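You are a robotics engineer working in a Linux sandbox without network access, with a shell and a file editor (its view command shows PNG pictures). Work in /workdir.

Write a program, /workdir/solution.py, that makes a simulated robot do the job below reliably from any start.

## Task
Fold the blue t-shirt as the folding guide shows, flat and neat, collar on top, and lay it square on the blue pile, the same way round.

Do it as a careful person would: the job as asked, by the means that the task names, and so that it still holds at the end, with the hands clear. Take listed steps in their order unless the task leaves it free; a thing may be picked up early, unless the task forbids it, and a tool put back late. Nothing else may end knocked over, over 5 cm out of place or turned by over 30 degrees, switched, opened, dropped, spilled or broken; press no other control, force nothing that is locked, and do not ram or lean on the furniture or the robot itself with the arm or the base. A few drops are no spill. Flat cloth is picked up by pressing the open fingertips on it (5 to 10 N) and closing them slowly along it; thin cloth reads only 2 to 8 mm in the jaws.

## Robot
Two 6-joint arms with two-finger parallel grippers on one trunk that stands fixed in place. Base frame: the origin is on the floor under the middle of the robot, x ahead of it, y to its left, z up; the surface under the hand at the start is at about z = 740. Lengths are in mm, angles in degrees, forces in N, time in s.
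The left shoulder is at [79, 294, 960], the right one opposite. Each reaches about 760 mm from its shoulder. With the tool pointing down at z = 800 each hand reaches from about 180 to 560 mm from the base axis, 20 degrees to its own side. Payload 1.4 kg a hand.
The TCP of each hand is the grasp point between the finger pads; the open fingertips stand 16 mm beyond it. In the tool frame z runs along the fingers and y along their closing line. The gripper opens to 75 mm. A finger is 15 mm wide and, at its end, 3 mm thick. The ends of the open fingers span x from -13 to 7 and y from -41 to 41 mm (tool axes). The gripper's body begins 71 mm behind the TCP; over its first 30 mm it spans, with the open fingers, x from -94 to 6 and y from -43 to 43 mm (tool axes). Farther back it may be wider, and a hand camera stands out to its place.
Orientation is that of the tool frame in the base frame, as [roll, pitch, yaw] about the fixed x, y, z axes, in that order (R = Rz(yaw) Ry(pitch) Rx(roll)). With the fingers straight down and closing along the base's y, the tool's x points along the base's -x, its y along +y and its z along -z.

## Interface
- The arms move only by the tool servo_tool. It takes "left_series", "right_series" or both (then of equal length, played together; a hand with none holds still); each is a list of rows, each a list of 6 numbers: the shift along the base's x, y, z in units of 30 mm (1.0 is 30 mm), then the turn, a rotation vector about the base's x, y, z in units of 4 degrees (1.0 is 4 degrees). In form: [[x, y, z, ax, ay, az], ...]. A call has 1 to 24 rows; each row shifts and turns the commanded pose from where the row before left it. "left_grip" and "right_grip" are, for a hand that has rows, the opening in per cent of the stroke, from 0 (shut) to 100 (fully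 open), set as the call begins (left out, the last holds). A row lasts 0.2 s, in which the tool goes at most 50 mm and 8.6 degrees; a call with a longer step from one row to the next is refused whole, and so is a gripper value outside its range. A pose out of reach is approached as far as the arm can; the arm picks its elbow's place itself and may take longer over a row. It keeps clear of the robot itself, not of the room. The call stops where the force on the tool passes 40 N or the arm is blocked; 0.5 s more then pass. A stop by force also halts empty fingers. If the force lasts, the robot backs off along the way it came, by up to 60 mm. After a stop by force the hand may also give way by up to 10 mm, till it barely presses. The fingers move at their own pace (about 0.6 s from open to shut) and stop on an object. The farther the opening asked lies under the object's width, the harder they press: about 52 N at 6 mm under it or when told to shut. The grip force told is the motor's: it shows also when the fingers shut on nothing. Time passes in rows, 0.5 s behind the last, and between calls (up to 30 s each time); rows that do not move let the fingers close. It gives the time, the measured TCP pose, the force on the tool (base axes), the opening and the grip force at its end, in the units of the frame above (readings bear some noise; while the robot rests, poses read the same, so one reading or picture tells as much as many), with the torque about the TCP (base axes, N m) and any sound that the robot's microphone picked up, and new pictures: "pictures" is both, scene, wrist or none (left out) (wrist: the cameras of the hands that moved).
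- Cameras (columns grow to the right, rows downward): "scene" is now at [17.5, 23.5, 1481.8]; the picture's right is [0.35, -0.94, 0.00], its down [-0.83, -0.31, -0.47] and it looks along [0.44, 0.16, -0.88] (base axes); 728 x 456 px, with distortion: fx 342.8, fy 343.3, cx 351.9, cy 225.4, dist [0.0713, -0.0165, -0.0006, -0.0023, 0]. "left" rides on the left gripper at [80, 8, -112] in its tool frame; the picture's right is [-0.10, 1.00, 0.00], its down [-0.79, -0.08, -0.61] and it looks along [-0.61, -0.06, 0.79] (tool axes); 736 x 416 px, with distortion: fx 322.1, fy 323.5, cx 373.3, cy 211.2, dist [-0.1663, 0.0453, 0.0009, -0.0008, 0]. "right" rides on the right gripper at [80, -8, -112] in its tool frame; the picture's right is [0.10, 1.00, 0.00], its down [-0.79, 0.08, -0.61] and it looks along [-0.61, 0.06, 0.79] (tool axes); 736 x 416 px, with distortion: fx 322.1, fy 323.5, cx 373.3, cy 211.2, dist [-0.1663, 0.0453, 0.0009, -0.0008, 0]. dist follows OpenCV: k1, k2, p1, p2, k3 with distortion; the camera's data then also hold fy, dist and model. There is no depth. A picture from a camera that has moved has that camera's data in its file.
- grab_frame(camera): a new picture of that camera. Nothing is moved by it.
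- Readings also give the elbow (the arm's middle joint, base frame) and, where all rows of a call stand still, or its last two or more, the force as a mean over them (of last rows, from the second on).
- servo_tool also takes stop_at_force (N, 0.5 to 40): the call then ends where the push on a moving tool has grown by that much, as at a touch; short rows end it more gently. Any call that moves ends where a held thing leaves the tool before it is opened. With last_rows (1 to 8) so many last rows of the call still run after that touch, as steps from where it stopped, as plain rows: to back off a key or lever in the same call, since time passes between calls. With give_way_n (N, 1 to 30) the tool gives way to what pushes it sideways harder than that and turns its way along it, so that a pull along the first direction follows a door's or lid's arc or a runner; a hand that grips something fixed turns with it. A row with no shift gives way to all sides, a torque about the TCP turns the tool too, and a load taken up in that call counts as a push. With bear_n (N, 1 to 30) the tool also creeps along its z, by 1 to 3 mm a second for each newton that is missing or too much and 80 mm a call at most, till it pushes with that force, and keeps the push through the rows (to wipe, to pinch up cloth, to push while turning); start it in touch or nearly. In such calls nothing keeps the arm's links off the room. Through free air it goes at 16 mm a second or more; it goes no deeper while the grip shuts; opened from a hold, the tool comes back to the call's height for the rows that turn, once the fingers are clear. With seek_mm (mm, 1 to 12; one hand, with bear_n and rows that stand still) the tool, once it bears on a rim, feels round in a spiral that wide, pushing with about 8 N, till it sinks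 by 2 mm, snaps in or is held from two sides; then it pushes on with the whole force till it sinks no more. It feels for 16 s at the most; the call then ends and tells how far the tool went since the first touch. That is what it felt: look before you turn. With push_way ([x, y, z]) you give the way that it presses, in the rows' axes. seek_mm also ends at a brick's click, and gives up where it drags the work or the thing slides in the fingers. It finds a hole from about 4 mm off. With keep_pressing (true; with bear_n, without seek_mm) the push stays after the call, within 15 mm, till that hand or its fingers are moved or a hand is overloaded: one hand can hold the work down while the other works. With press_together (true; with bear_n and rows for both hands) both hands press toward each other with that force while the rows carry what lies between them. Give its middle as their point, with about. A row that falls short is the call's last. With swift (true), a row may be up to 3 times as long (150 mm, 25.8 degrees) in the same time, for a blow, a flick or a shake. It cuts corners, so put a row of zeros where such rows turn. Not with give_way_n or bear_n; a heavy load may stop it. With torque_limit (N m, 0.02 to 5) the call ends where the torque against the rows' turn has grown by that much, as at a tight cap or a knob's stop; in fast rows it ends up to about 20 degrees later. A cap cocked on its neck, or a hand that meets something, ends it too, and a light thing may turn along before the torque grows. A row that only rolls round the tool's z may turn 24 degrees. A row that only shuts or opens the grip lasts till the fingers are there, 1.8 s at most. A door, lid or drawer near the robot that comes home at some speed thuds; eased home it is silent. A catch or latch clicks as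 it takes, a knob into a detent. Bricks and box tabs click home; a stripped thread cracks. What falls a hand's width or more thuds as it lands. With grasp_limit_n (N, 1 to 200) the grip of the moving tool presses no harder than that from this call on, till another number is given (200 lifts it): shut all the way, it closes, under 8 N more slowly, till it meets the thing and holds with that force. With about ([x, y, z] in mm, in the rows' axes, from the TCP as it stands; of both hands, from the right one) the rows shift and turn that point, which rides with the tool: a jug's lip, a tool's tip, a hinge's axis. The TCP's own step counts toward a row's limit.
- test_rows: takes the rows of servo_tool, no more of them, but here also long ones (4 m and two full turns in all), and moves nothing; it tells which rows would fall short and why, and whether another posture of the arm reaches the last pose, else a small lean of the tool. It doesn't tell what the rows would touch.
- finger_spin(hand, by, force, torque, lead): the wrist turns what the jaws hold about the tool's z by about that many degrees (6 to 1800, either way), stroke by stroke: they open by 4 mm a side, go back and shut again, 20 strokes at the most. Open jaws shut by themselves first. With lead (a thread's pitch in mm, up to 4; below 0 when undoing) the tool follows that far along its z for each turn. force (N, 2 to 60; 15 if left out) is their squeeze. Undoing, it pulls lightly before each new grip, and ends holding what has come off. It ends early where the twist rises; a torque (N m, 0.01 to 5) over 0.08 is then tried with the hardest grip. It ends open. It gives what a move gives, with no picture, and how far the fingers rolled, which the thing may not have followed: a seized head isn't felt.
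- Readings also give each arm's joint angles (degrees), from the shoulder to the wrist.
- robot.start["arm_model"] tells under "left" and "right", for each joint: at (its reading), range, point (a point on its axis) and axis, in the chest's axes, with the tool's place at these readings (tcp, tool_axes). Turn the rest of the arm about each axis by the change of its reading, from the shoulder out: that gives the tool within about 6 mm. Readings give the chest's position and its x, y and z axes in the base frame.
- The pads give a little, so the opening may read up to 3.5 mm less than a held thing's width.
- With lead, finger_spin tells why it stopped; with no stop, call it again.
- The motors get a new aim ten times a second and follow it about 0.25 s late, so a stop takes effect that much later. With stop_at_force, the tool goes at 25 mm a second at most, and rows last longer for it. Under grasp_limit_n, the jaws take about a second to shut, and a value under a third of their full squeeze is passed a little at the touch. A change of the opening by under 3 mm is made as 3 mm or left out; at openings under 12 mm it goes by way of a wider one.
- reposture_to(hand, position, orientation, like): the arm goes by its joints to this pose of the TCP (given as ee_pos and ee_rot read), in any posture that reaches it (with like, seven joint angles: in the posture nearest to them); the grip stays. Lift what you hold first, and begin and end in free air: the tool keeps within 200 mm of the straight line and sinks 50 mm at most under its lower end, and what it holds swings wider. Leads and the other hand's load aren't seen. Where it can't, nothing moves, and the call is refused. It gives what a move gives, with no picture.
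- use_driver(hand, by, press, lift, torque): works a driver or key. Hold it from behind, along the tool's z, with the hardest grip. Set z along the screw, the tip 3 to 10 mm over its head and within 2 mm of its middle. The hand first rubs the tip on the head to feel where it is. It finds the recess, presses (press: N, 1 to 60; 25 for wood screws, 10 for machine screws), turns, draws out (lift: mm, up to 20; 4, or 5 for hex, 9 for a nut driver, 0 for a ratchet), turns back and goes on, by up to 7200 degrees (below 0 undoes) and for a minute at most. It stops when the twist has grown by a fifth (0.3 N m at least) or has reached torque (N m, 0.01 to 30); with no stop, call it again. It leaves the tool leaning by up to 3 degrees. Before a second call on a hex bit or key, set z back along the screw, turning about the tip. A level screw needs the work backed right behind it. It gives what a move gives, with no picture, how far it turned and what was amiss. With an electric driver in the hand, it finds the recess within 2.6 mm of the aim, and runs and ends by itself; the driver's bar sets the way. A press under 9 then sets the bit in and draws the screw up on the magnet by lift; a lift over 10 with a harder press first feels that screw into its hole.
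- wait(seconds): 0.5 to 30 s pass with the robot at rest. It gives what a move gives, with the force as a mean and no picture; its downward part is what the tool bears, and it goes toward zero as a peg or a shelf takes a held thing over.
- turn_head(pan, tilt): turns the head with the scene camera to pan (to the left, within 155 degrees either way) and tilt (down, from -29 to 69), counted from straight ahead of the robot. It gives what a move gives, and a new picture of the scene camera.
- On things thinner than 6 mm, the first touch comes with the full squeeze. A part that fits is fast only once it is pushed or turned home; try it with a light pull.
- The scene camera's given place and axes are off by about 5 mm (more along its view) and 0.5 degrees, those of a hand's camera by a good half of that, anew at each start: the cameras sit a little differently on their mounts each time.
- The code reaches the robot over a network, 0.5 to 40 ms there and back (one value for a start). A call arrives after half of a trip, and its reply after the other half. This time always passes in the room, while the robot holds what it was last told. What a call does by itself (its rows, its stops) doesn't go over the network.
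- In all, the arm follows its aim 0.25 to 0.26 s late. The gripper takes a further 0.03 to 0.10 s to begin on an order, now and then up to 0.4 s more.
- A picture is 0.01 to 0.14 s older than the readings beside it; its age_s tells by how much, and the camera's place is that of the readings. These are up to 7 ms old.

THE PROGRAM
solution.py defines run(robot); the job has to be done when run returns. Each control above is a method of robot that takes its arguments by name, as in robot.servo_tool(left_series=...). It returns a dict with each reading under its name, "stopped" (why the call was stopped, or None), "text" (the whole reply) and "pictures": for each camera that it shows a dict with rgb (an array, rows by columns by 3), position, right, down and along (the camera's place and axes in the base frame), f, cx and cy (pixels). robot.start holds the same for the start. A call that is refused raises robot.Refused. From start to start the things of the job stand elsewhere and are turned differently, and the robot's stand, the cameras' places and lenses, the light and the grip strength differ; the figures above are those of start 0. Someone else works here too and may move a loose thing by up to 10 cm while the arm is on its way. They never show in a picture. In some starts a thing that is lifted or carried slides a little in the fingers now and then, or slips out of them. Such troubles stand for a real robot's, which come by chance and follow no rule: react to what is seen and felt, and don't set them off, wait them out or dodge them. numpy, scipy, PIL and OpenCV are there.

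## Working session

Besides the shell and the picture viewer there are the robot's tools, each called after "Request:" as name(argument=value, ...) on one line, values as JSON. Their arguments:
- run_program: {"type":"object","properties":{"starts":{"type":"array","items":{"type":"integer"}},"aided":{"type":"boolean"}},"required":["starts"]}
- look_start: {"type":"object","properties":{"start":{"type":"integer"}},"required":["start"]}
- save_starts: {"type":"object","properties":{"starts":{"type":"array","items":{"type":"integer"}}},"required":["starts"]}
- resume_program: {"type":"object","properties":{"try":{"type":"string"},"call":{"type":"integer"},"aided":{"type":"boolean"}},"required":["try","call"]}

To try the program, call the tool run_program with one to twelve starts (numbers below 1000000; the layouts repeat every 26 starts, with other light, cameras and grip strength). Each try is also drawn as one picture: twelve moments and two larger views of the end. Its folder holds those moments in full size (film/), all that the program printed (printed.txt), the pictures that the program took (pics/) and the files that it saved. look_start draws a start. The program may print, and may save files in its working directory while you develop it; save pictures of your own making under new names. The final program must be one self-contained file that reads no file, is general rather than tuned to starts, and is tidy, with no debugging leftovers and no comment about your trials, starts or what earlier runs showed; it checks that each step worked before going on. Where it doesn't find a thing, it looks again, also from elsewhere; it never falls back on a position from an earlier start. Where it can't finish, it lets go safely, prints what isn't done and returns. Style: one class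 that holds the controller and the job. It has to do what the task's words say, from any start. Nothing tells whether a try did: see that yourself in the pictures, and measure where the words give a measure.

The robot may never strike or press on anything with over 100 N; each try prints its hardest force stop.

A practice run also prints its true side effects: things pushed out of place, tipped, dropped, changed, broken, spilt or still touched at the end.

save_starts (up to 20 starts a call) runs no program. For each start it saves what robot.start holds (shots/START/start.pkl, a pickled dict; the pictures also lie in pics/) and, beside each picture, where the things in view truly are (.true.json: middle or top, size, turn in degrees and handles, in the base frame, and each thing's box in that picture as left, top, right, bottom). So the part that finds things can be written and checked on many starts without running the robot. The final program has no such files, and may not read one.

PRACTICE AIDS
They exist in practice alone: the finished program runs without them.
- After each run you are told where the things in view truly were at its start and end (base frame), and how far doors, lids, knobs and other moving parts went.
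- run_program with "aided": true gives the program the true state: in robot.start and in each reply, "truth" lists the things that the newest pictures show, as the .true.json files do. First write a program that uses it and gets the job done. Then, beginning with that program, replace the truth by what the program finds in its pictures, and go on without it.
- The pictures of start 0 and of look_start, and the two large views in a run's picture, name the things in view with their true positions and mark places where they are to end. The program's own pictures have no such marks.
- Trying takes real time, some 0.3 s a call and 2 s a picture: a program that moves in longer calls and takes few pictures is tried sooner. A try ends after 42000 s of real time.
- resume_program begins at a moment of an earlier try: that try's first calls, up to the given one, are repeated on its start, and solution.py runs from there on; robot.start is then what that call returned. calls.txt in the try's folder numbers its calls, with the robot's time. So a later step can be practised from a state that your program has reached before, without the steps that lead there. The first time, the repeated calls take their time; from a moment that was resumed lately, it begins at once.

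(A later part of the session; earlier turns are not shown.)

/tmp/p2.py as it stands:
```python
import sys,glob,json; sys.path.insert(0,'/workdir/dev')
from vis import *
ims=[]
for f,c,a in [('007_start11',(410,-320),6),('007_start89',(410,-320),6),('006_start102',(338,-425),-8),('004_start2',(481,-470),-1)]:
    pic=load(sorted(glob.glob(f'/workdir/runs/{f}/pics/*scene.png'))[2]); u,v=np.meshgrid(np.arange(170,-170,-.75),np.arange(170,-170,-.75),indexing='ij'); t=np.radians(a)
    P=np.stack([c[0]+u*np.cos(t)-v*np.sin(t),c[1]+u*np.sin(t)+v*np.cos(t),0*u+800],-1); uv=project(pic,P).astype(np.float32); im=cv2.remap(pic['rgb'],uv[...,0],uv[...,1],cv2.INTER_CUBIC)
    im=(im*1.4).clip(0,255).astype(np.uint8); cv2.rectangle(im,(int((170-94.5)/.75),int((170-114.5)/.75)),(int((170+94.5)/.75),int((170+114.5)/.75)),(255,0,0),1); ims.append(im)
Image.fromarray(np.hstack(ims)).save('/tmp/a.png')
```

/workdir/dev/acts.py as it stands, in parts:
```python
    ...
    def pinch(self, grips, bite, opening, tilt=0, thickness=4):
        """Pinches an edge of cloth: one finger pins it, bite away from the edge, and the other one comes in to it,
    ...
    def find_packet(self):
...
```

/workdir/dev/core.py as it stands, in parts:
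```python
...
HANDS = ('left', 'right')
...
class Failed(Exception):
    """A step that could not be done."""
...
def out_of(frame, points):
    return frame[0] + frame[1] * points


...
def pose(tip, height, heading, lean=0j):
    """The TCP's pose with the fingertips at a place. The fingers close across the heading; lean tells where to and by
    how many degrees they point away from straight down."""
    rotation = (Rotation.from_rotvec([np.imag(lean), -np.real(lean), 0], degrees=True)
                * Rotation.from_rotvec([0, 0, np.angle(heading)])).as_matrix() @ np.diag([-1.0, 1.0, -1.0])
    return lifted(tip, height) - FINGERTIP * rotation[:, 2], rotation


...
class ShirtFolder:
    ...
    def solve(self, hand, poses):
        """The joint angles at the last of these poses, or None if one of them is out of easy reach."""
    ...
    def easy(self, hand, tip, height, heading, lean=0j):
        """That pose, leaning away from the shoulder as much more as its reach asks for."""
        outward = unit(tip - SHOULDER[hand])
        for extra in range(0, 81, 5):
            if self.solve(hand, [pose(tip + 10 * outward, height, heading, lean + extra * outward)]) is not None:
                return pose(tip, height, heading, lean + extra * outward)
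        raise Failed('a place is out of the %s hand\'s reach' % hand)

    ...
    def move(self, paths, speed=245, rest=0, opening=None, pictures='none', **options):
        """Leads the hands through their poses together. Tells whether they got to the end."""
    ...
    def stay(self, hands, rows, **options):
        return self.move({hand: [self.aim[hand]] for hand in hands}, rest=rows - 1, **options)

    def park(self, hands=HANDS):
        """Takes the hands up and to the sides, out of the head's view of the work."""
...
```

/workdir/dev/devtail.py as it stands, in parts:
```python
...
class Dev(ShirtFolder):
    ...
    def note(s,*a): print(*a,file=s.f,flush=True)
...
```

```bash
cd /workdir; cat dev/acts.py; cat dev/devtail.py; cat dev/p2.py; cat dev/mk.sh
```

```text
    # ---- handling cloth ----

    def pinch(self, grips, bite, opening, tilt=0, thickness=4):
        """Pinches an edge of cloth: one finger pins it, bite away from the edge, and the other one comes in to it,
        kept low by the tilt. grips gives each hand's (edge as the head sees it, outward normal, heading, pitch).
        Gives where the hands hold the cloth, or None if it is not there as seen."""
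        def over(hand, offset, height):
            edge, normal, heading, pitch = grips[hand]
            return pose(edge + offset - normal * (bite - half.real), touch + height, heading, pitch * heading - tilt * normal)

        half = opening / 2 * turn(tilt)
        touch, paths = max(half.imag, thickness - half.imag), {}
        for hand, (edge, normal, heading, pitch) in grips.items():
            above = self.easy(hand, edge + self.offset, 120, heading, pitch * heading - tilt * normal)
            paths[hand] = self.swing(hand, self.aim[hand], above) + [over(hand, self.offset, 24)]
        if not self.move(paths, opening=opening, pictures='wrist'):
            return None
        found = {hand: self.locate(hand, grip[0], min(thickness, 8)) for hand, grip in grips.items()}
        self.note('locate', found)
        if min(match for _, match in found.values()) < 0.75:
            return None
        self.offset = np.mean([offset for offset, _ in found.values()])
        for hand in grips:
            position, rotation = over(hand, found[hand][0], 7)
            paths[hand] = [(position - (self.measured(hand)[0] - self.aim[hand][0]) * [0.5, 0.5, 1], rotation)]
        press = dict(bear_n=self.force, push_way=[0, 0, -1], pictures=self.pics)
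        if not (self.move(paths, speed=100) and self.stay(grips, 6, **press)):
            return None
        for hand, (_, normal, heading, pitch) in grips.items():
            shift = heading * (3 if pitch < 0 else 0) - normal * half.real
            paths[hand] = [(self.aim[hand][0] + np.r_[xy(shift), -0.6 * half.imag], self.aim[hand][1])]
        if not self.move(paths, speed=self.close_speed, opening=0, rest=self.close_rest, grasp_limit_n=45, **press):
            return None
        for hand in grips:
            position, rotation = self.aim[hand]
            self.aim[hand] = np.r_[position[:2], self.measured(hand)[0][2] - 5], rotation
        return {hand: edge + found[hand][0] - normal * bite for hand, (edge, normal, _, _) in grips.items()}

    def let_go(self, hands):
        self.stay(hands, 1, opening=28)
        self.move({hand: [self.easy(hand, *parts(self.aim[hand][0] - 40 * self.aim[hand][1][:, 2], self.aim[hand][1]))] for hand in hands}, speed=100)
        self.park(hands)

    def turn_in(self, hand, edge, normal, goal, goal_normal, bite, opening, tilt, arch, back=0):
        """Takes the cloth at an edge and lays that edge over to a goal, like a page. Tells whether it got there."""
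        place = edge - normal * (bite - opening / 2)
        heading, last = [1j * n * np.sign((1j * n).real) for n in (normal, goal_normal)]
        for pitch in (-float(np.interp(place.real, [200, 290], [18, 0])), 0) if place.real < 290 else (0, 10, 20, 30, 38):
            if self.solve(hand, [pose(place + 25 * unit(place - SHOULDER[hand]), h, heading, pitch * heading) for h in (30, 0)]) is not None:
                break
        else:
            raise Failed('the shirt lies out of the %s hand\'s reach' % hand)
        places = self.pinch({hand: (edge, normal, heading, pitch)}, bite, opening, tilt)
        if places is None or not self.holds(hand):
            self.let_go([hand])
            return False
        start, end = places[hand], goal - goal_normal * bite + self.offset
        for extra in range(0, 66, 5):
            lean = min(pitch, 0) * last - back * goal_normal + extra * unit(end - SHOULDER[hand])
            path = []
            for share in np.arange(1, 11) / 10:
                way = 0.35 * (1 - np.cos(np.pi * share)) + 0.3 * share
                height = arch * abs(end - start) / 2 * np.sin(np.pi * share) + 24 * share
                path.append(pose(start + (end - start) * way, height, heading * (last / heading) ** share,
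                                 pitch * heading * (1 - share) + lean * share))
            away = pose(end + 15 * goal_normal, 24, last, lean)
            if self.solve(hand, path + [away]) is not None:
                break
        self.note('turn_in', np.round([start, end]), pitch, np.round(lean))
        done = self.move({hand: path}, speed=200, pictures=self.pics)
        self.stay([hand], 1, opening=22)
        if done:
            self.move({hand: [away, self.easy(hand, end + 5 * goal_normal, 80, last, lean)]}, speed=150, pictures=self.pics)
        self.park([hand])
        return done

    def see_shirt(self):
        self.look()
        share = self.find_shirt()
        self.note('shirt', np.round(self.shirt[0]), round(np.angle(self.shirt[1], deg=True), 1), round(share, 2),
                  self.profile(1), self.profile(-1))

    def rim(self, side):
        """The edge of one half of the shirt, in the shirt's frame and mirrored to the left."""
        points = into(self.shirt, self.scene.edge)
        points = points.real + 1j * side * points.imag
        return points[(points.real > -30) & (points.real < 440) & (points.imag > 40) & (points.imag < 290)]

    def on_shirt(self, side, point):
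        return out_of(self.shirt, complex(point.real, side * point.imag))

    def fold_corner(self, side):
        hand, outward, crease = HANDS[side < 0], 1j * side, self.creases[0]
        for grip in ((26, 40, 9), (35, 30, 0), (28, 42, 4), (40, 34, 0)):
            tab = max(16, NEAREST - self.on_shirt(side, 165j).real, NEAREST - self.on_shirt(side, 30j).real)
            self.turn_in(hand, self.on_shirt(side, tab + 165j), outward * self.shirt[1],
                         self.on_shirt(side, tab + 1j * (2 * crease - 165)), -outward * self.shirt[1], *grip, 0.8, 10)
            self.halves[side] = None
            self.see_shirt()
            rim = self.rim(side)
            if rim.imag[rim.real < 40].max(initial=0) < 145:
                return
        raise Failed('the hem\'s corner cannot be folded in')

    def fold_sleeve(self, side):
        hand, cuff, crease = HANDS[side < 0], unit(BODY[2] - BODY[3]), self.creases[1]
        for grip in ((16, 28, 0), (18, 30, 0), (24, 38, 6), (35, 30, 0)):
            rim = self.rim(side)
            rim = rim[(rim.real > 170) & (rim.real < 400)]
            tip = rim[np.argmax(rim.imag + 0.15 * rim.real)]
            gap = abs(rim - tip)
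            hem = rim[(gap > 18) & (gap < 80) & (rim.real < tip.real - 0.5 * gap)]
            run = cuff * np.sqrt(unit(np.sum(((hem - hem.mean()) / cuff) ** 2)))
            edge = hem.mean() + run * (((tip - hem.mean()) / run).real + 35)
            goal = np.conj(338 + 256j + 35 * cuff) + 2j * crease
            origin = self.on_shirt(side, 0j)
            self.turn_in(hand, self.on_shirt(side, edge), self.on_shirt(side, -1j * run) - origin,
                         self.on_shirt(side, goal), self.on_shirt(side, np.conj(-1j * cuff)) - origin, *grip, 0.9)
            self.see_shirt()
            rim = self.rim(side)
            if np.sum((rim.real > 170) & (rim.imag > 170)) < 15:
                rim = rim[(rim.real > 20) & (rim.real < 400)]
                slope, width = np.polyfit(rim.real, rim.imag, 1)
                self.halves[side] = [1j * width, 420 + 1j * (width + 420 * slope)]
                return
        raise Failed('a sleeve cannot be folded in')

    def begin(self):
        self.park()
        self.robot.turn_head(pan=-8, tilt=62)
        self.see_shirt()

    def both(self, way, **options):
        """Moves the hands side by side, their fingers closing along the cloth. Each step of the way is (middle,
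        step from there to the left hand, height, forward lean)."""
        return self.move({hand: [self.easy(hand, middle + side * across, height, -side * unit(across),
                                           (-30 * side - 1j * lean) * unit(across)) for middle, across, height, lean in way]
                          for hand, side in SIDE.items()}, **{'speed': 150, **options})

    def take_end(self, left, right, *grip):
        """Pinches the near end of the cloth at two places. Gives the middle and the step from there to the left hand."""
        across = unit(left - right)
        places = self.pinch({'left': (left, 1j * across, -across, 30), 'right': (right, 1j * across, across, 30)}, *grip)
        if places is None or not all(map(self.holds, HANDS)):
            raise Failed('end')
        return (places['left'] + places['right']) / 2, (places['left'] - places['right']) / 2

    def fold_hem(self, bite=24, lift=200, reach=426, drop=34):
        heading = self.shirt[1]
        left, right = [self.on_shirt(side, self.halves[side][0] - 24j) for side in (1, -1)]
        short = 232 - min(left.real, right.real) - self.offset.real
        if short > 0:
            middle, across = (left + right) / 2 + self.offset + max(short, 15) * heading, (left - right) / 2
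            self.move({hand: self.swing(hand, self.aim[hand], pose(middle + side * across, 120, -1j * side * heading, -30j * side * heading))
                       for hand, side in SIDE.items()}, opening=0)
            self.both([(middle, across, 12, 0)], speed=245)
            press = dict(bear_n=3, push_way=[0, 0, -1])
            self.stay(HANDS, 4, **press)
            self.both([(middle + (short + 4) * heading, across, 12, 0)], speed=50, **press, pictures=self.pics2)
            self.aim = {hand: (self.measured(hand)[0], self.aim[hand][1]) for hand in HANDS}
            self.both([(middle + (short + 4) * heading, across, 40, 0)])
            self.park(); self.look()
            cloth = into(self.shirt, self.scene.grid[self.patch() > 0])
            left, right = [p + heading * cloth.real[abs(cloth.imag - into(self.shirt, p).imag) < 5].min() for p in (left, right)]
            self.note('pushed', short, np.round([left, right]))
        middle, across = self.take_end(left, right, bite, 36, 6, 8)
        across = 1j * heading * (abs(across) + 1)
        top = middle + (240 - middle.real) * heading
        self.both([(middle, across, 70, 10), (top, across, lift, 20)])
        self.look()
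        cloth = into((top - self.offset, heading), self.scene.grid[cv2.morphologyEx(self.scene.bare, cv2.MORPH_OPEN, disc(2)) > 0])
        cloth = cloth[(abs(cloth.imag) < 130) & (cloth.real < 425)]
        far = np.percentile(cloth.real, 99.9)
        self.shirt = top - self.offset + (far - 442) * heading, heading
        self.note('neck seen', np.round(out_of(self.shirt, 434)))
        fold, end = [out_of(self.shirt, u) + self.offset for u in (215, reach - bite)]
        start = into((fold, heading), top)
        first, last = complex(start.real, lift), complex(abs(end - fold), drop)
        way = []
        for share in np.arange(1, 9) / 8:
            spoke = first * (last / first) ** share
            way.append((fold + heading * spoke.real, across, spoke.imag, 20 - 40 * share))
        self.both(way, pictures=self.pics2)
        self.stay(HANDS, 1, opening=24)
        self.both([(end + 20 * heading, across, drop, -20)])
        self.park()

    def patch(self):
        """The mask of the shirt in the newest view."""
        _, labels, stats, _ = cv2.connectedComponentsWithStats(cv2.morphologyEx(self.scene.bare, cv2.MORPH_OPEN, disc(3)))
        return np.uint8(labels == 1 + stats[1:, cv2.CC_STAT_AREA].argmax())

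    def find_packet(self):
        self.look()
        cloth = self.scene.grid[self.patch() > 0]
        (x, y), _, angle = cv2.minAreaRect(np.float32(xy(cloth)))
        heading = max(turn(angle + np.arange(4) * 90), key=lambda h: (h / self.shirt[1]).real)
        local = into((complex(x, y), heading), cloth)
        low, high = [complex(np.percentile(local.real, p), np.percentile(local.imag, p)) for p in (3, 97)]
        self.packet, self.size = (out_of((complex(x, y), heading), (low + high) / 2), heading), (high - low) / 0.94
        self.cloth = into(self.packet, cloth)
        self.note('packet', np.round(self.packet[0]), round(np.angle(heading, deg=True), 1), np.round(self.size))

    def corner(self, side):
        return self.cloth[np.argmax(side * self.cloth.imag - self.cloth.real)]

    def tow(self, edge, normal, target, level, flip, bite=34, opening=48, tilt=18, flop=35):
        """Takes the packet at an edge with the right hand and lays it down in another frame, turned over or not."""
        def poses(frame, edge, normal, heading, level, way):
            return [self.easy('right', out_of(frame, edge - (bite + back) * normal) + self.offset, level + height, heading,
                              -lean * normal * frame[1]) for back, height, lean in way]

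        length = np.max(((edge - self.cloth) / normal).real) - bite
        heading = 1j * normal * np.sign((1j * normal).real)
        grip = out_of(self.packet, edge), normal * self.packet[1], heading * self.packet[1], 5
        if self.pinch({'right': grip}, bite, opening, tilt, 18) is None or not self.holds('right'):
            raise Failed('scoop')
        up = [(0, 30, tilt), (0.15 * length, 0.55 * length, 15), (0.35 * length, 0.9 * length, 8), (0.4 * length, length + level + 25, 0)]
        self.move({'right': poses(self.packet, edge, normal, grip[2], 0, up)}, speed=150, pictures=self.pics2)
        if flip:
            edge, normal, heading = np.conj([edge, normal, heading])
        down = [(length + 20, length + 25, 0), (length + 5, length + 5, 0), (0.7 * length, 0.75 * length, 10), (0.4 * length, 0.45 * length, 20),
                (25, 45, flop), (0, 24, flop)]
        path = poses(target, edge, normal, heading * target[1], level, down)
        self.move({'right': path[:1]}, speed=200)
        self.move({'right': path[1:]}, speed=150, pictures=self.pics2)
        self.let_go(['right'])

    def tidy(self, target, bite=28):
        ends = []
        for side in (1, -1):
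            v = self.corner(side).imag - 22 * side
            ends.append(out_of(self.packet, complex(self.cloth.real[abs(self.cloth.imag - v) < 4].min(), v)))
        middle, across = self.take_end(*ends, bite, 42, 15, 16)
        heading, half = self.packet[1], max(abs(across) + 2, 58)
        self.both([(middle + 10 * heading, half * unit(across), 60, 15), (middle + 90 * heading, 1j * half * heading, 225, 10)], pictures=self.pics2)
        self.both([(out_of(target, u) + self.offset, 1j * half * target[1], height, lean)
                   for u, height, lean in ((120, 215, 10), (50, 150, 15), (-10, 95, 25), (-60, 45, 35), (-85, 22, 35))])
        self.let_go(HANDS)
import os, time
ARM={'left': {'at': [30.26, 14.54, 0.0, 94.37, 71.42, 90.22, 29.86], 'range': [[-148.0, 173.0], [-88.0, 118.0], [0.0, 0.0], [2.0, 175.0], [-88.0, 88.0], [2.0, 178.0], [-118.0, 118.0]], 'point': [[60.0, 300.0, -40.9], [77.3, 289.9, 0.0], [77.3, 289.9, 0.0], [134.5, 256.5, 255.5], [351.5, 129.9, 232.9], [385.3, 110.2, 158.7], [351.0, 130.3, 123.6]], 'axis': [[0.0, 0.0, -1.0], [0.504, 0.8637, 0.0], [0.0, 0.0, 0.0], [0.504, 0.8637, 0.0], [0.504, 0.8637, 0.0], [0.8637, -0.504, -0.0057], [0.003, -0.0062, 1.0]], 'slides': [False, False, False, False, False, False, False], 'tcp': [306.6, 131.5, -7.2], 'tool_axes': [[-1.0, 0.0071, 0.003], [0.0071, 1.0, 0.0062], [-0.003, 0.0062, -1.0]]}, 'right': {'at': [16.27, 13.65, 0.0, 95.47, 70.62, 89.68, 15.95], 'range': [[-148.0, 173.0], [-88.0, 118.0], [0.0, 0.0], [2.0, 175.0], [-88.0, 88.0], [2.0, 178.0], [-118.0, 118.0]], 'point': [[60.0, -300.0, -40.9], [79.2, -294.4, 0.0], [79.2, -294.4, 0.0], [139.0, -276.9, 256.5], [380.1, -206.5, 233.0], [418.3, -195.4, 159.2], [380.5, -206.2, 123.7]], 'axis': [[0.0, 0.0, 1.0], [-0.2802, 0.9599, 0.0], [0.0, 0.0, 0.0],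 [-0.2802, 0.9599, 0.0], [-0.2802, 0.9599, 0.0], [-0.9599, -0.2802, -0.0046], [0.0029, 0.0066, -1.0]], 'slides': [False, False, False, False, False, False, False], 'tcp': [336.9, -205.6, -7.4], 'tool_axes': [[-1.0, -0.0056, -0.0029], [-0.0057, 1.0, 0.0066], [0.0029, 0.0066, -1.0]]}}
class Dev(ShirtFolder):
    pics='none'; pics2='both'; force=8; creases=(86,97); close_speed=245; close_rest=3
    def __init__(s,robot):
        robot.start.setdefault('arm_model',ARM); robot.start.setdefault('chest position',[0,0,960])
        super().__init__(robot); s.T0=time.time(); s.f=open('log.txt','w'); s.n=0
        s.start=int(os.getcwd().split('start')[-1].split('_')[0]) if 'start' in os.getcwd() else -1; s.v=s.start//26; s.k=int(os.path.basename(os.getcwd())[:3]) if os.path.basename(os.getcwd())[:3].isdigit() else 0
        class P:
            def __getattr__(_,name):
                def call(**a):
                    r=getattr(robot,name)(**a); s.n+=1
                    if name=='test_rows': s.note('test',r['text'][:600])
                    if name=='grab_frame':
                        s.truth=r.get('truth',[]); t=[x for x in s.truth if x['name']=='blue t-shirt']; s.t=t[0] if t else None
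                        s.note(s.n,'look',{k:v for k,v in (s.t or {}).items() if k in('centre','top_z','corners','own_corners','neck')},'PILE',[(x['centre'][:2],x['yaw']) for x in s.truth if x['name'].startswith('folded')][:1],'GUIDE',[x['centre'][:2] for x in s.truth if 'guide' in x['name']])
                    return r
                return call
        s.robot=P()
    def note(s,*a): print(*a,file=s.f,flush=True)
    def profile(s,side):
        r=s.rim(side); return [int(r.imag[abs(r.real-u)<3].max(initial=0)) for u in (10,50,100,150,200,250,300,350,400)]
    def move(s,paths,**k):
        import sys; tag=sys._getframe(1).f_code.co_name
        if tag=='stay': tag=sys._getframe(2).f_code.co_name+'.stay'
        ok=super().move(paths,**k); r=s.state
        for h in paths:
            p,R=s.measured(h)
            s.note(s.n,tag,h[0],'t',r['time_s'],p,'off',(p-paths[h][-1][0]).round(1),'F',r[h+'_ft_force'],'w',r[h+'_gripper_width'],(r['stopped'] or '')[:90],'real %.0f'%(time.time()-s.T0),r.get('sound') or '')
        for l in r['text'].split('\n'):
            if 'short' in l: s.note('   !',l)
        return ok
    def test(s,paths):
        rows={}
        for h,path in paths.items():
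            p0,r0=s.aim[h]; rows[h+'_series']=[]
            for p,r in path:
                rows[h+'_series'].append(list(np.r_[(p-p0)/30,Rotation.from_matrix(r@r0.T).as_rotvec(degrees=True)/4])); p0,r0=p,r
        return s.robot.test_rows(**rows)['text']
def inspect(b):
    Q=b.pile
    g=b.easy('right',out_of(Q,-25+0j),200,Q[1],-15*Q[1])
    b.move({'right':b.swing('right',b.aim['right'],g)},opening=75,pictures='wrist')
def grip(b,kind):
    if kind=='side': return 25+1j*np.min(b.cloth.imag[abs(b.cloth.real-25)<4]),-1j
    c=b.corner(1 if kind=='left' else -1); return c,unit(c)
def rest(b,v):
    b.fold_hem(); b.find_packet()
    T=(395-10j,1+0j)
    b.tow(*grip(b,['side','left','right'][v%3]),T,0,True); b.shirt=T; b.find_packet()
    b.tidy(T); b.find_packet()
    b.tow(*grip(b,['right','side'][v%2]),b.pile,62,False)
    b.look(); inspect(b)
def run(robot):
    b=Dev(robot); v=b.v
    try:
        b.begin()
        for side in (1,-1): b.fold_corner(side); b.fold_sleeve(side)
        b.note('HALVES',b.halves,b.offset)
        rest(b,v)
    except Failed as e: print('FAILED',e); b.note('FAILED',e)
cd /workdir/dev; cat core.py acts.py devtail.py "$@" > ../solution.py
```

```bash
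cd /workdir; ls runs | tail -22; ls runs/029_start336 runs/029_start336/pics; grep -n "grab_frame" runs/029_start336/calls.txt | cut -c1-100; grep -n "grab_frame" runs/029_start373/calls.txt | cut -c1-100; grep -n "grab_frame" runs/029_start359/calls.txt | cut -c1-100; nproc; df -h . | tail -1
```

```text
024_start24
025_start24
026_start24
027_start11
027_start115
027_start141
027_start37
027_start63
027_start89
028_start180
028_start203
028_start217
028_start259
028_start272
028_start301
029_start336
029_start359
029_start373
029_start415
029_start428
029_start457
030_start24
runs/029_start336:
calls.txt
film
film.png
log.txt
pics
printed.txt
solution.py

runs/029_start336/pics:
000_left.json
000_left.png
000_right.json
000_right.png
000_scene.json
000_scene.png
002_scene.json
002_scene.png
003_scene.json
003_scene.png
004_left.json
004_left.png
013_scene.json
013_scene.png
014_left.json
014_left.png
024_scene.json
024_scene.png
025_left.json
025_left.png
036_scene.json
036_scene.png
037_right.json
037_right.png
047_scene.json
047_scene.png
048_right.json
048_right.png
059_scene.json
059_scene.png
064_left.json
064_left.png
064_right.json
064_right.png
064_scene.json
064_scene.png
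068_scene.json
068_scene.png
069_left.json
069_left.png
069_right.json
069_right.png
076_scene.json
076_scene.png
077_left.json
077_left.png
077_right.json
077_right.png
077_scene.json
077_scene.png
082_scene.json
082_scene.png
083_right.json
083_right.png
088_right.json
088_right.png
088_scene.json
088_scene.png
090_right.json
090_right.png
090_scene.json
090_scene.png
094_scene.json
094_scene.png
095_left.json
095_left.png
095_right.json
095_right.png
100_left.json
100_left.png
100_right.json
100_right.png
100_scene.json
100_scene.png
106_scene.json
106_scene.png
107_right.json
107_right.png
111_right.json
111_right.png
111_scene.json
111_scene.png
113_right.json
113_right.png
113_scene.json
113_scene.png
117_scene.json
117_scene.png
3:3 4.3 s grab_frame
11:11 15.2 s grab_frame
20:20 29.8 s grab_frame
29:29 47.5 s grab_frame
38:38 63.6 s grab_frame
47:47 80.5 s grab_frame
54:54 92.9 s grab_frame
60:60 103.6 s grab_frame
65:65 113.5 s grab_frame
76:76 134.9 s grab_frame
86:86 155.6 s grab_frame
97:97 176.5 s grab_frame
3:3 4.3 s grab_frame
11:11 17.4 s grab_frame
20:20 33.7 s grab_frame
29:29 52.4 s grab_frame
37:37 65.2 s grab_frame
46:46 81.5 s grab_frame
55:55 98.5 s grab_frame
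61:61 109.1 s grab_frame
66:66 123.5 s grab_frame
77:77 146.9 s grab_frame
87:87 167.9 s grab_frame
98:98 188.3 s grab_frame
3:3 5.0 s grab_frame
12:12 19.6 s grab_frame
21:21 35.2 s grab_frame
30:30 51.5 s grab_frame
39:39 69.1 s grab_frame
45:45 79.6 s grab_frame
50:50 89.9 s grab_frame
61:61 114.2 s grab_frame
2
/dev/vda        252G  1.8G   80G   3% /
```

View /workdir/start0/pics/000_scene.png

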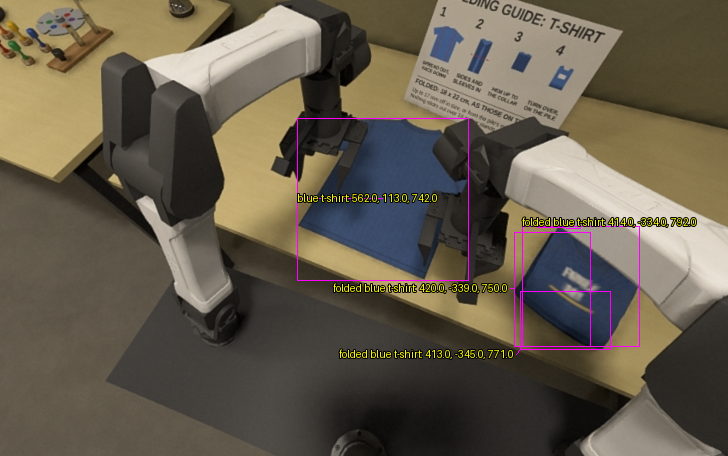

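```bash
cd /workdir; grep -n "packet\|HALVES" runs/029_start336/log.txt runs/029_start373/log.txt runs/029_start359/log.txt | cut -c1-200; ls runs/029_start373/pics/*scene.png runs/029_start359/pics/*scene.png | xargs -n1 basename | tr '\n' ' '; cat dev/crop.py dev/topv.py dev/tops.py
```

```text
runs/029_start336/log.txt:63:HALVES {1: [93.94029498565486j, (420+85.35972779044656j)], -1: [96.71946658788949j, (420+88.75129728972219j)]} (2-4j)
runs/029_start336/log.txt:100:packet (410-13j) -3.4 (211+187j)
runs/029_start336/log.txt:113:packet (414-22j) 6.6 (189+198j)
runs/029_start336/log.txt:134:packet (390-18j) -0.7 (193+213j)
runs/029_start373/log.txt:74:HALVES {1: [91.15176273471621j, (420+87.36113878738843j)], -1: [85.48986181831118j, (420+92.32673774469576j)]} (15-8j)
runs/029_start373/log.txt:97:packet (434-66j) 0.0 (203+179j)
runs/029_start373/log.txt:110:packet (414-51j) -6.3 (193+198j)
runs/029_start373/log.txt:131:packet (395-38j) 4.4 (196+262j)
runs/029_start359/log.txt:53:HALVES {1: [85.74018289294865j, (420+102.66527677628943j)], -1: [79.45986224372385j, (420+89.12323160238329j)]} (-4-11j)
runs/029_start359/log.txt:76:packet (458+26j) 4.8 (209+185j)
runs/029_start359/log.txt:89:packet (396+27j) 14.0 (208+191j)
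000_scene.png 002_scene.png 003_scene.png 014_scene.png 025_scene.png 037_scene.png 048_scene.png 056_scene.png 057_scene.png 062_scene.png 068_scene.png 070_scene.png 075_scene.png 000_scene.png 002_scene.png 003_scene.png 013_scene.png 024_scene.png 036_scene.png 046_scene.png 057_scene.png 069_scene.png 076_scene.png 077_scene.png 082_scene.png 088_scene.png 090_scene.png 094_scene.png 100_scene.png 106_scene.png 111_scene.png 113_scene.png 117_scene.png import sys
from PIL import Image,ImageDraw
import numpy as np
out=sys.argv[1]; cols=int(sys.argv[2]); box=[int(a) for a in sys.argv[3].split(',')]; fs=sys.argv[4:]
w,h=box[2]-box[0],box[3]-box[1]; k0=box[4] if len(box)>4 else 1; w*=k0; h*=k0
M=Image.new('RGB',(w*cols,h*((len(fs)+cols-1)//cols)))
for k,f in enumerate(fs):
    a=np.array(Image.open(f).convert('RGB').crop(box[:4]).resize((w,h),Image.LANCZOS)).astype(float)
    i=Image.fromarray((255*(a/255*1.25)**0.75).clip(0,255).astype(np.uint8))
    ImageDraw.Draw(i).text((3,3),f.split('start')[-1].replace('/pics/',' '),fill=(255,255,0)); M.paste(i,((k%cols)*w,(k//cols)*h))
M.save(out)
"""topv.py out cols x0,x1,y0,y1,scale,z files: top views"""
import sys,os; sys.path.insert(0,'/workdir/dev')
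from vis import *
out=sys.argv[1]; n=int(sys.argv[2]); x0,x1,y0,y1,sc,z=[float(a) for a in sys.argv[3].split(',')]; x0,x1,y0,y1=map(int,(x0,x1,y0,y1)); al=[]
for f in sys.argv[4:]:
    t=top(load(f),z,x0,x1,y0,y1,sc); t=(t*(230/np.percentile(t.max(-1),90))).clip(0,255); t=(255*(t/255)**0.8).astype(np.uint8); t=grid(t,x1,y1,sc)
    cv2.putText(t,f.split('runs/')[-1].replace('/pics/',' ').replace('_scene.png',''),(40,t.shape[0]-6),0,0.5,(255,60,60),2); al.append(t)
rows=[al[i:i+n] for i in range(0,len(al),n)]; n=max(map(len,rows))
Image.fromarray(np.vstack([np.hstack(r+[r[0]*0]*(n-len(r))) for r in rows])).save(out)
"""tops.py out run_glob [cols]: top views of all scene pictures (but the first) of the runs"""
import sys,glob,os; sys.path.insert(0,'/workdir/dev')
from vis import *
out=sys.argv[1]; rows=[]
x0,x1,y0,y1=[int(a) for a in os.environ.get('BOX','150,720,-320,300').split(',')]; sc=float(os.environ.get('S',1.6)); skip=int(os.environ.get('SKIP',1)); z=float(os.environ.get('Z',745))
for d in sorted(glob.glob(sys.argv[2]),key=lambda d:int(d.split('start')[-1].split('_')[0])):
    ims=[]
    for f in sorted(glob.glob(d+'/pics/*_scene.png'))[skip:]:
        t=top(load(f),z,x0,x1,y0,y1,sc); t=(t*(200/np.percentile(t.max(-1),90))).clip(0,255).astype(np.uint8); t=grid(t,x1,y1,sc)
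        cv2.putText(t,d.split('start')[-1]+':'+os.path.basename(f)[:3],(40,t.shape[0]-6),0,0.5,(255,80,80),2); ims.append(t)
    if ims: rows.append(ims)
if len(sys.argv)>3:
    n=int(sys.argv[3]); al=sum(rows,[]); rows=[al[i:i+n] for i in range(0,len(al),n)]
n=max(map(len,rows))
Image.fromarray(np.vstack([np.hstack(r+[r[0]*0]*(n-len(r))) for r in rows])).save(out)
```

```bash
cd /workdir; python3 dev/topv.py /tmp/a.png 3 250,620,-200,170,0.75,750 runs/029_start336/pics/082_scene.png runs/029_start373/pics/082_scene.png runs/029_start359/pics/062_scene.png; python3 dev/crop.py /tmp/b.png 2 0,0,736,416 runs/029_start336/pics/083_right.png runs/029_start336/pics/088_right.png runs/029_start336/pics/088_scene.png runs/029_start336/pics/094_scene.png; sed -n 92,113p runs/029_start336/log.txt | cut -c1-330
```

```text
61 both r t 107.6 [ 485.6 -105.3  790.5] off [-0.3 -3.4  3.5] F [-4.9, -0.9, 0.7] w 1.2  real 782 
62 fold_hem.stay l t 108.6 [492.6  76.7 792.4] off [1.4 2.6 5.4] F [-4.5, 1.1, -0.5] w 23.7  real 793 
62 fold_hem.stay r t 108.6 [ 485.9 -105.1  789.7] off [-0.  -3.2  2.7] F [2.1, 0.8, 1.6] w 24.3  real 793 
63 both l t 109.3 [509.5  76.7 790.4] off [-0.5  2.6  3.5] F [6.1, -2.5, -1.2] w 23.7  real 801 
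63 both r t 109.3 [ 506.4 -105.6  790.4] off [ 0.5 -3.1  3.4] F [-6.2, -0.8, -0.2] w 24.3  real 801 
64 park l t 113.5 [262.1 469.8 954. ] off [ 2.1 -0.2  4. ] F [2.0, 2.1, 0.5] w 23.7  real 813 
64 park r t 113.5 [ 200.8 -603.4  950.6] off [ 0.8 -3.4  0.6] F [1.2, -2.5, 0.6] w 24.3  real 813 
65 look {'centre': [406.0, -17.0, 752.0], 'corners': [[327.0, 82.0, 751.0], [305.0, -99.0, 759.0], [503.0, -117.0, 747.0], [516.0, 65.0, 777.0]], 'top_z': 782.0, 'own_corners': [[500.0, -63.0, 748.0], [518.0, 20.0, 747.0], [418.0, -83.0, 749.0], [444.0, 24.0, 752.0]], 'neck': [519.0, -22.0, 742.0]} PILE [([338.0, -425.0], -98.0)
packet (410-13j) -3.4 (211+187j)
66 pinch r t 117.5 [432.9 -98.2 793.9] off [-0.  -4.3  4.2] F [-1.6, -1.4, -0.1] w 48.3  real 819 
locate {'right': (np.complex128(2+1j), np.float64(0.9601943682607674))}
67 pinch r t 118.5 [ 431.  -100.5  773. ] off [ 0.  -3.7  4.4] F [-0.4, 0.9, 1.3] w 48.3  real 823 
68 pinch.stay r t 120.2 [429.2 -99.6 760.9] off [-1.8 -2.8 -7.7] F [-2.3, -2.7, 10.5] w 48.3  real 841 
69 pinch r t 121.9 [429.9 -77.  759.2] off [-2.4 -3.  -4.9] F [2.2, -1.4, 7.2] w 6.0  real 866 
70 tow r t 124.5 [436.2 -13.2 933.5] off [ 0.8 -1.9 -1.7] F [-1.3, -1.6, -2.2] w 6.0  real 901 
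71 tow r t 125.7 [ 423.3 -124.4  935.1] off [ 1.3  1.2 -0.3] F [4.6, 1.4, 0.5] w 5.7  real 919 
72 tow r t 128.4 [416.4  49.3 781. ] off [ 0.2 -3.3  2.6] F [-0.4, 0.2, 1.0] w 5.7  real 964 
73 let_go.stay r t 129.3 [415.8  49.9 780. ] off [-0.4 -2.7  1.6] F [0.5, -0.1, 0.5] w 27.9  real 975 
74 let_go r t 130.3 [400.3  59.1 813.4] off [-1.3 -3.1 -1. ] F [0.6, 0.8, -2.0] w 27.9  real 985 
75 park r t 134.9 [ 201.6 -605.8  950.6] off [ 1.6 -5.8  0.6] F [-1.8, 2.9, -0.6] w 27.9  real 999 
76 look {'centre': [404.0, -32.0, 759.0], 'corners': [[301.0, 22.0, 760.0], [322.0, -99.0, 752.0], [502.0, -134.0, 742.0], [484.0, 89.0, 753.0]], 'top_z': 804.0, 'own_corners': [[492.0, 20.0, 750.0], [518.0, -52.0, 742.0], [417.0, 6.0, 751.0], [430.0, -68.0, 758.0]], 'neck': [507.0, -48.0, 760.0]} PILE [([338.0, -425.0], -98.0)]
packet (414-22j) 6.6 (189+198j)
```

View /tmp/a.png

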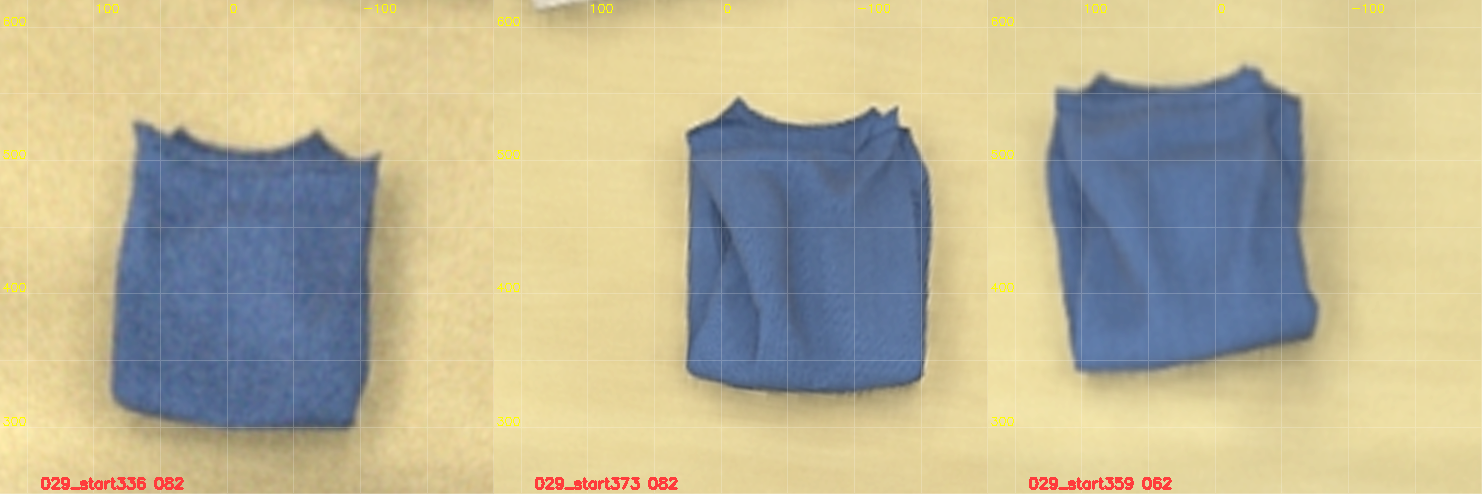

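View /tmp/b.png

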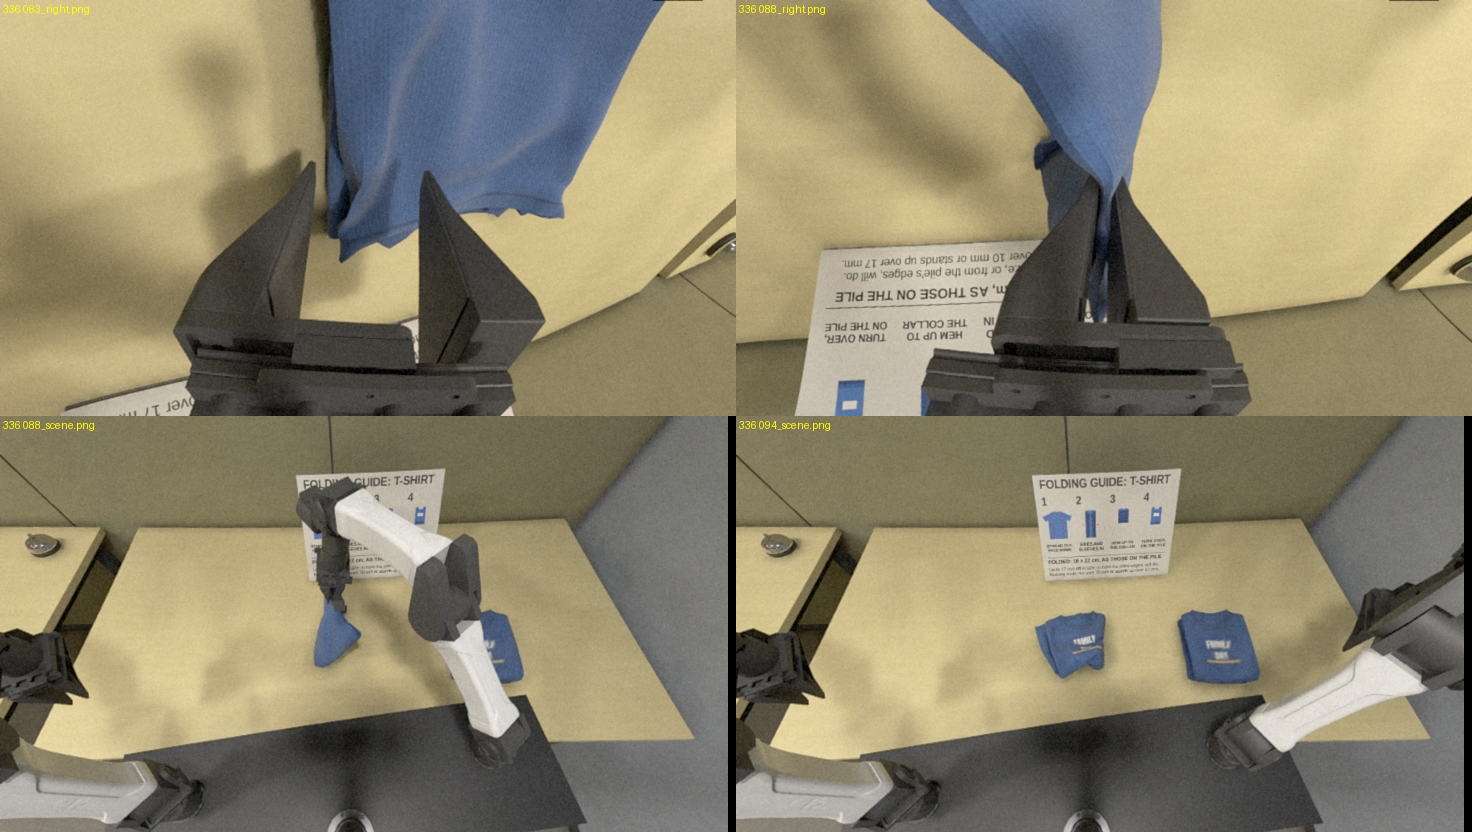

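```bash
cd /workdir; tail -n 40 dev/e10.py | cut -c1-220; echo ......; cat dev/e11.py | cut -c1-220; echo ....; cat dev/dry.py dev/fake.py | cut -c1-200
```

```text
def flip(b,edge,normal,heading,L,bite=24,opening=40,shift=0,lean1=0j):
    h='right'; pitch=10 if abs(heading.imag)>.7 else 0
    P=b.pinch({h:(edge,normal,heading,pitch)},bite,opening,thickness=18)[h]; b.note('width',b.state['right_gripper_width'])
    c=P-normal*(L-bite); R=L-bite
    up=[b.easy(h,c+normal*R*np.cos(a),R*np.sin(a)*1.0+4,heading,pitch*heading) for a in np.radians([15,30,45,60,75,90])]
    b.move({h:up},speed=150,pictures='wrist'); b.look()
    c+=shift
    dn=[b.easy(h,c+normal*R*np.cos(a),R*np.sin(a)*.9+28*(a/np.pi*2-1),heading,lean1) for a in np.radians([90,105,120,135,150,165,180])]
    b.move({h:dn},speed=150,pictures='wrist')
    b.stay([h],1,opening=30); b.park([h]); b.look()
def drag(b,edge,normal,heading,path,bite=24,opening=40,tilt=0):
    h='right'
    P=b.pinch({h:(edge,normal,heading,0)},bite,opening,thickness=18,tilt=tilt)[h]; b.note('width',b.state['right_gripper_width'])
    for leg in path:
        b.move({h:[b.easy(h,p+b.offset,z,heading,-tilt*normal) for p,z in leg]},speed=150,pictures='wrist'); b.look()
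    b.stay([h],1,opening=30); b.park([h]); b.look()
def run(robot):
    b=Dev(robot); b.shirt=(223-15j,turn(-4)); b.offset=-5+6j; b.look(); b.find_packet(); b.pics='none'
    F=b.packet; U=F[1]; L,W=b.size.real,b.size.imag; k=(b.k-23)%2; print(b.truth)
    Q=b.pile; e=out_of(F,-.5j*W); H,v1=((140,-51),(175,-25))[k]
    q=lambda v,z:(out_of(Q,-5+1j*v),z)
    drag(b,e,-1j*U,U,[[(e,25),q(220,30),q(120,H),q(60,H)],[q(10,H)],[q(v1,H)],[q(-75,(H+80)/2-5),q(-88,80)]],32,46,18)
......
def carry(b,edge,normal,heading,path,bite=32,opening=46,tilt=18,pitch=0,h='right'):
    P=b.pinch({h:(edge,normal,heading,pitch)},bite,opening,thickness=18,tilt=tilt)[h]; b.note('width',b.state[h+'_gripper_width'])
    for leg in path:
        b.move({h:[b.easy(h,p+b.offset,z,hd,(pitch+1j*t)*hd) for p,z,hd,t in leg]},speed=150,pictures='wrist'); b.look()
    b.stay([h],1,opening=30); b.park([h]); b.look()
def run(robot):
    b=Dev(robot); b.shirt=(223-15j,turn(-4)); b.offset=-5+6j; b.look(); b.find_packet(); b.pics='none'
    F=b.packet; U=F[1]; L,W=b.size.real,b.size.imag; k=(b.k-25)%2
    Q=b.pile; e=out_of(F,-.5j*W)
    q=lambda v,z,t:(out_of(Q,0+1j*v),z,Q[1],t); f=lambda v,z,t:(out_of(F,1j*v),z,U,t)
    if k==0: path=[[f(-60,30,18),f(-50,110,15),f(-20,165,8)],[f(10,180,0)],[f(70,160,-5),f(130,105,-10)],[f(175,45,-12),f(185,28,-12)]]
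    if k==1: path=[[f(-60,30,18),f(-50,110,15),f(-20,180,8),f(-20,255,5)],[q(-92,255,0)],[q(-85,235,0),q(-20,210,-5),q(40,160,-12)],[q(78,100,-18),q(86,82,-18)]]
    carry(b,e,-1j*U,U,path,pitch=(0,15)[k])
....
def run(robot):
    b=Dev(robot); b.park(); b.locate=lambda *a:(0j,1)
    for v in range(3):
        b.pile=(338-425j,turn(-8)); b.shirt=(223-15j,turn(-2)); b.halves={1:[90j],-1:[90j]}; b.rim=lambda s:np.arange(0,400)+92j
        rest(b,v); print(v,b.state['time_s'])
"""dry run of solution.py with still pictures, to catch slips of the pen"""
import sys,os,pickle,copy,numpy as np,glob
sys.path.insert(0,'/workdir/dev'); from vis import load
from scipy.spatial.transform import Rotation as Rot
st=int(sys.argv[1]); os.makedirs(f'/tmp/f_start{st}',exist_ok=True); os.chdir(f'/tmp/f_start{st}')
ns={}; exec(compile(open('/workdir/solution.py').read(),'solution.py','exec'),ns)
import kin
class R:
    class Refused(Exception): pass
    def __init__(s):
        s.start=pickle.load(open(f'/workdir/shots/{st%26}/start.pkl','rb')); s.r=copy.deepcopy(s.start); s.k=kin.K
        if len(sys.argv)>2: s.r['pictures']['scene']=load(sys.argv[2])
    def servo_tool(s,**a):
        for h in ('left','right'):
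            rows=a.get(h+'_series')
            if rows is None: continue
            assert 1<=len(rows)<=24
            p=np.array(s.r[h+'_ee_pos']); M=Rot.from_euler('xyz',s.r[h+'_ee_rot'],degrees=True); q=np.array(s.r[h+'_joint angles'])[kin.IDX]
            for i,w in enumerate(np.array(rows,float)):
                assert np.linalg.norm(w[:3])*30<=50.01 and np.linalg.norm(w[3:])*4<=8.601,w
                p=p+30*w[:3]; M=Rot.from_rotvec(4*w[3:],degrees=True)*M; q,e=s.k[h].ik(p,M.as_matrix(),q,0)
                if e>3: print('unreachable',h,p.round(),q.round(),round(e))
            s.r[h+'_ee_pos']=list(p.round(1)); s.r[h+'_ee_rot']=list(M.as_euler('xyz',degrees=True)); s.r[h+'_joint angles']=list(np.insert(q,2,0))
            if h+'_grip' in a: s.r[h+'_gripper_width']=max(2.5,a[h+'_grip']*.75)
        s.r['time_s']+=.5+.2*len(rows if rows is not None else a['left_series']); return copy.deepcopy(s.r)
    def turn_head(s,**a): return copy.deepcopy(s.r)
    def grab_frame(s,**a): return dict(copy.deepcopy(s.r),truth=[dict(name='blue t-shirt',neck=[520,20,742])])
    def wait(s,**a): return copy.deepcopy(s.r)
    def test_rows(s,**a): return {'text':'ok','stopped':None}
r=R(); ns['run'](r); print('time',r.r['time_s'])
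```

```bash
cd /workdir; cat > dev/e13.py <<'EOF'
def turn_over(b,side,ends=(-72,66),bite=32,opening=46,tilt=12,top=0,shift=120,speed=150,flop=15):
    """side: the edge that is taken"""
    near,far=HANDS[side>0],HANDS[side<0]; F=b.packet; U=F[1]; n=1j*side*U
    edge={h:complex(u,side*np.max(side*b.cloth.imag[abs(b.cloth.real-u)<4])) for h,u in zip((near,far),ends)}
    for pitch in range(0,31,3):
        if b.solve(far,[pose(out_of(F,edge[far])+b.offset+8*U-n*d,h,U,pitch*U-tilt*n) for d,h in ((5,30),(bite+4,0))]) is not None: break
    P={near:pitch+20,far:pitch}; b.note('pitch',P,edge)
    places=b.pinch({h:(out_of(F,edge[h]),n,U,P[h]) for h in edge},bite,opening,tilt,18)
    if places is None or not all(map(b.holds,HANDS)): raise Failed('scoop')
    w=b.size.imag-bite
    def go(way,**k):
        return b.move({h:[b.easy(h,places[h]+n*out+U*(2 if h==far else -2),height,U,P[h]*U+lean*n) for out,height,lean in way] for h in edge},**k)
    go([(0,30,-tilt),(0.3*shift,0.6*w,-tilt),(shift+25,w-15+top,0),(shift+20,w+top,0)],speed=150,pictures=b.pics2)
    go([(shift-w*np.sin(a),(w-6)*np.cos(a)+26*np.sin(a)**4,flop*np.sin(a)) for a in np.radians([10,25,40,55,70,80,90])],speed=speed,pictures=b.pics2)
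    b.stay(HANDS,1,opening=28)
    go([(shift-w-25,26,flop)],speed=100)
    go([(shift-w-25,90,flop)],pictures='wrist')
    b.park()
def rest(b,v):
    b.find_packet()
    turn_over(b,1 if b.packet[0].imag<0 else -1,**[{},dict(top=-25),dict(ends=(-60,66),bite=45,opening=58)][v])
    b.find_packet()
def run(robot):
    b=Dev(robot); b.shirt=(0j,1+0j); b.offset=2-2j
    rest(b,(b.k-31)%3)
EOF
sh dev/mk.sh e13.py dry.py; python3 dev/fake.py 24 /workdir/runs/029_start336/pics/082_scene.png; grep pitch /tmp/f_start24/log.txt; sh dev/mk.sh e13.py
```

```text
0 23.1
1 43.3
2 63.3
time 63.3
pitch {'right': 20, 'left': 0} {'right': (-72+95.3058455426829j), 'left': (66+88.34727257224303j)}
pitch {'right': 20, 'left': 0} {'right': (-72+95.3058455426829j), 'left': (66+88.34727257224303j)}
pitch {'right': 20, 'left': 0} {'right': (-60+96.01050863833565j), 'left': (66+88.34727257224303j)}
```

Request:
resume_program(try="029_start336", call=64, aided=true)

```text
start 336: the program crashed; ended at 118 s after 2 calls; force stops 0; side effects: none; picture: runs/031_start336/film.png
truly, at the start (base frame, mm): blue t-shirt middle [454.0, -22.0, 742.0], its own corners (two of the hem, then the upper outer ends) [[218.0, -183.0, 742.0], [227.0, 150.0, 742.0], [573.0, 227.0, 742.0], [563.0, -277.0, 743.0]], the middle of its top edge [657.0, -27.0, 742.0], 100% lying open; folded blue t-shirt middle [338.0, -425.0, 792.0], turned -98.0 degrees; folded blue t-shirt middle [340.0, -433.0, 771.0], turned -97.0 degrees; folded blue t-shirt middle [346.0, -430.0, 750.0], turned -100.0 degrees; folding guide middle [756.0, -175.0, 873.0], turned -95.0 degrees
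truly, at the end (base frame, mm): blue t-shirt middle [406.0, -17.0, 752.0], its own corners (two of the hem, then the upper outer ends) [[500.0, -63.0, 748.0], [518.0, 20.0, 747.0], [418.0, -83.0, 749.0], [444.0, 24.0, 752.0]], the middle of its top edge [519.0, -22.0, 742.0], 28% lying open; folding guide middle [747.0, -174.0, 873.0], turned -94.0 degrees
Traceback (most recent call last):
  File "solution.py", line 654, in run
    rest(b,(b.k-31)%3)
    ~~~~^^^^^^^^^^^^^^
  File "solution.py", line 650, in rest
    turn_over(b,1 if b.packet[0].imag<0 else -1,**[{},dict(top=-25),dict(ends=(-60,66),bite=45,opening=58)][v])
    ~~~~~~~~~^^^^^^^^^^^^^^^^^^^^^^^^^^^^^^^^^^^^^^^^^^^^^^^^^^^^^^^^^^^^^^^^^^^^^^^^^^^^^^^^^^^^^^^^^^^^^^^^^^
  File "solution.py", line 638, in turn_over
    if places is None or not all(map(b.holds,HANDS)): raise Failed('scoop')
                                                      ^^^^^^^^^^^^^^^^^^^^^
<run_path>.Failed: scoop
```

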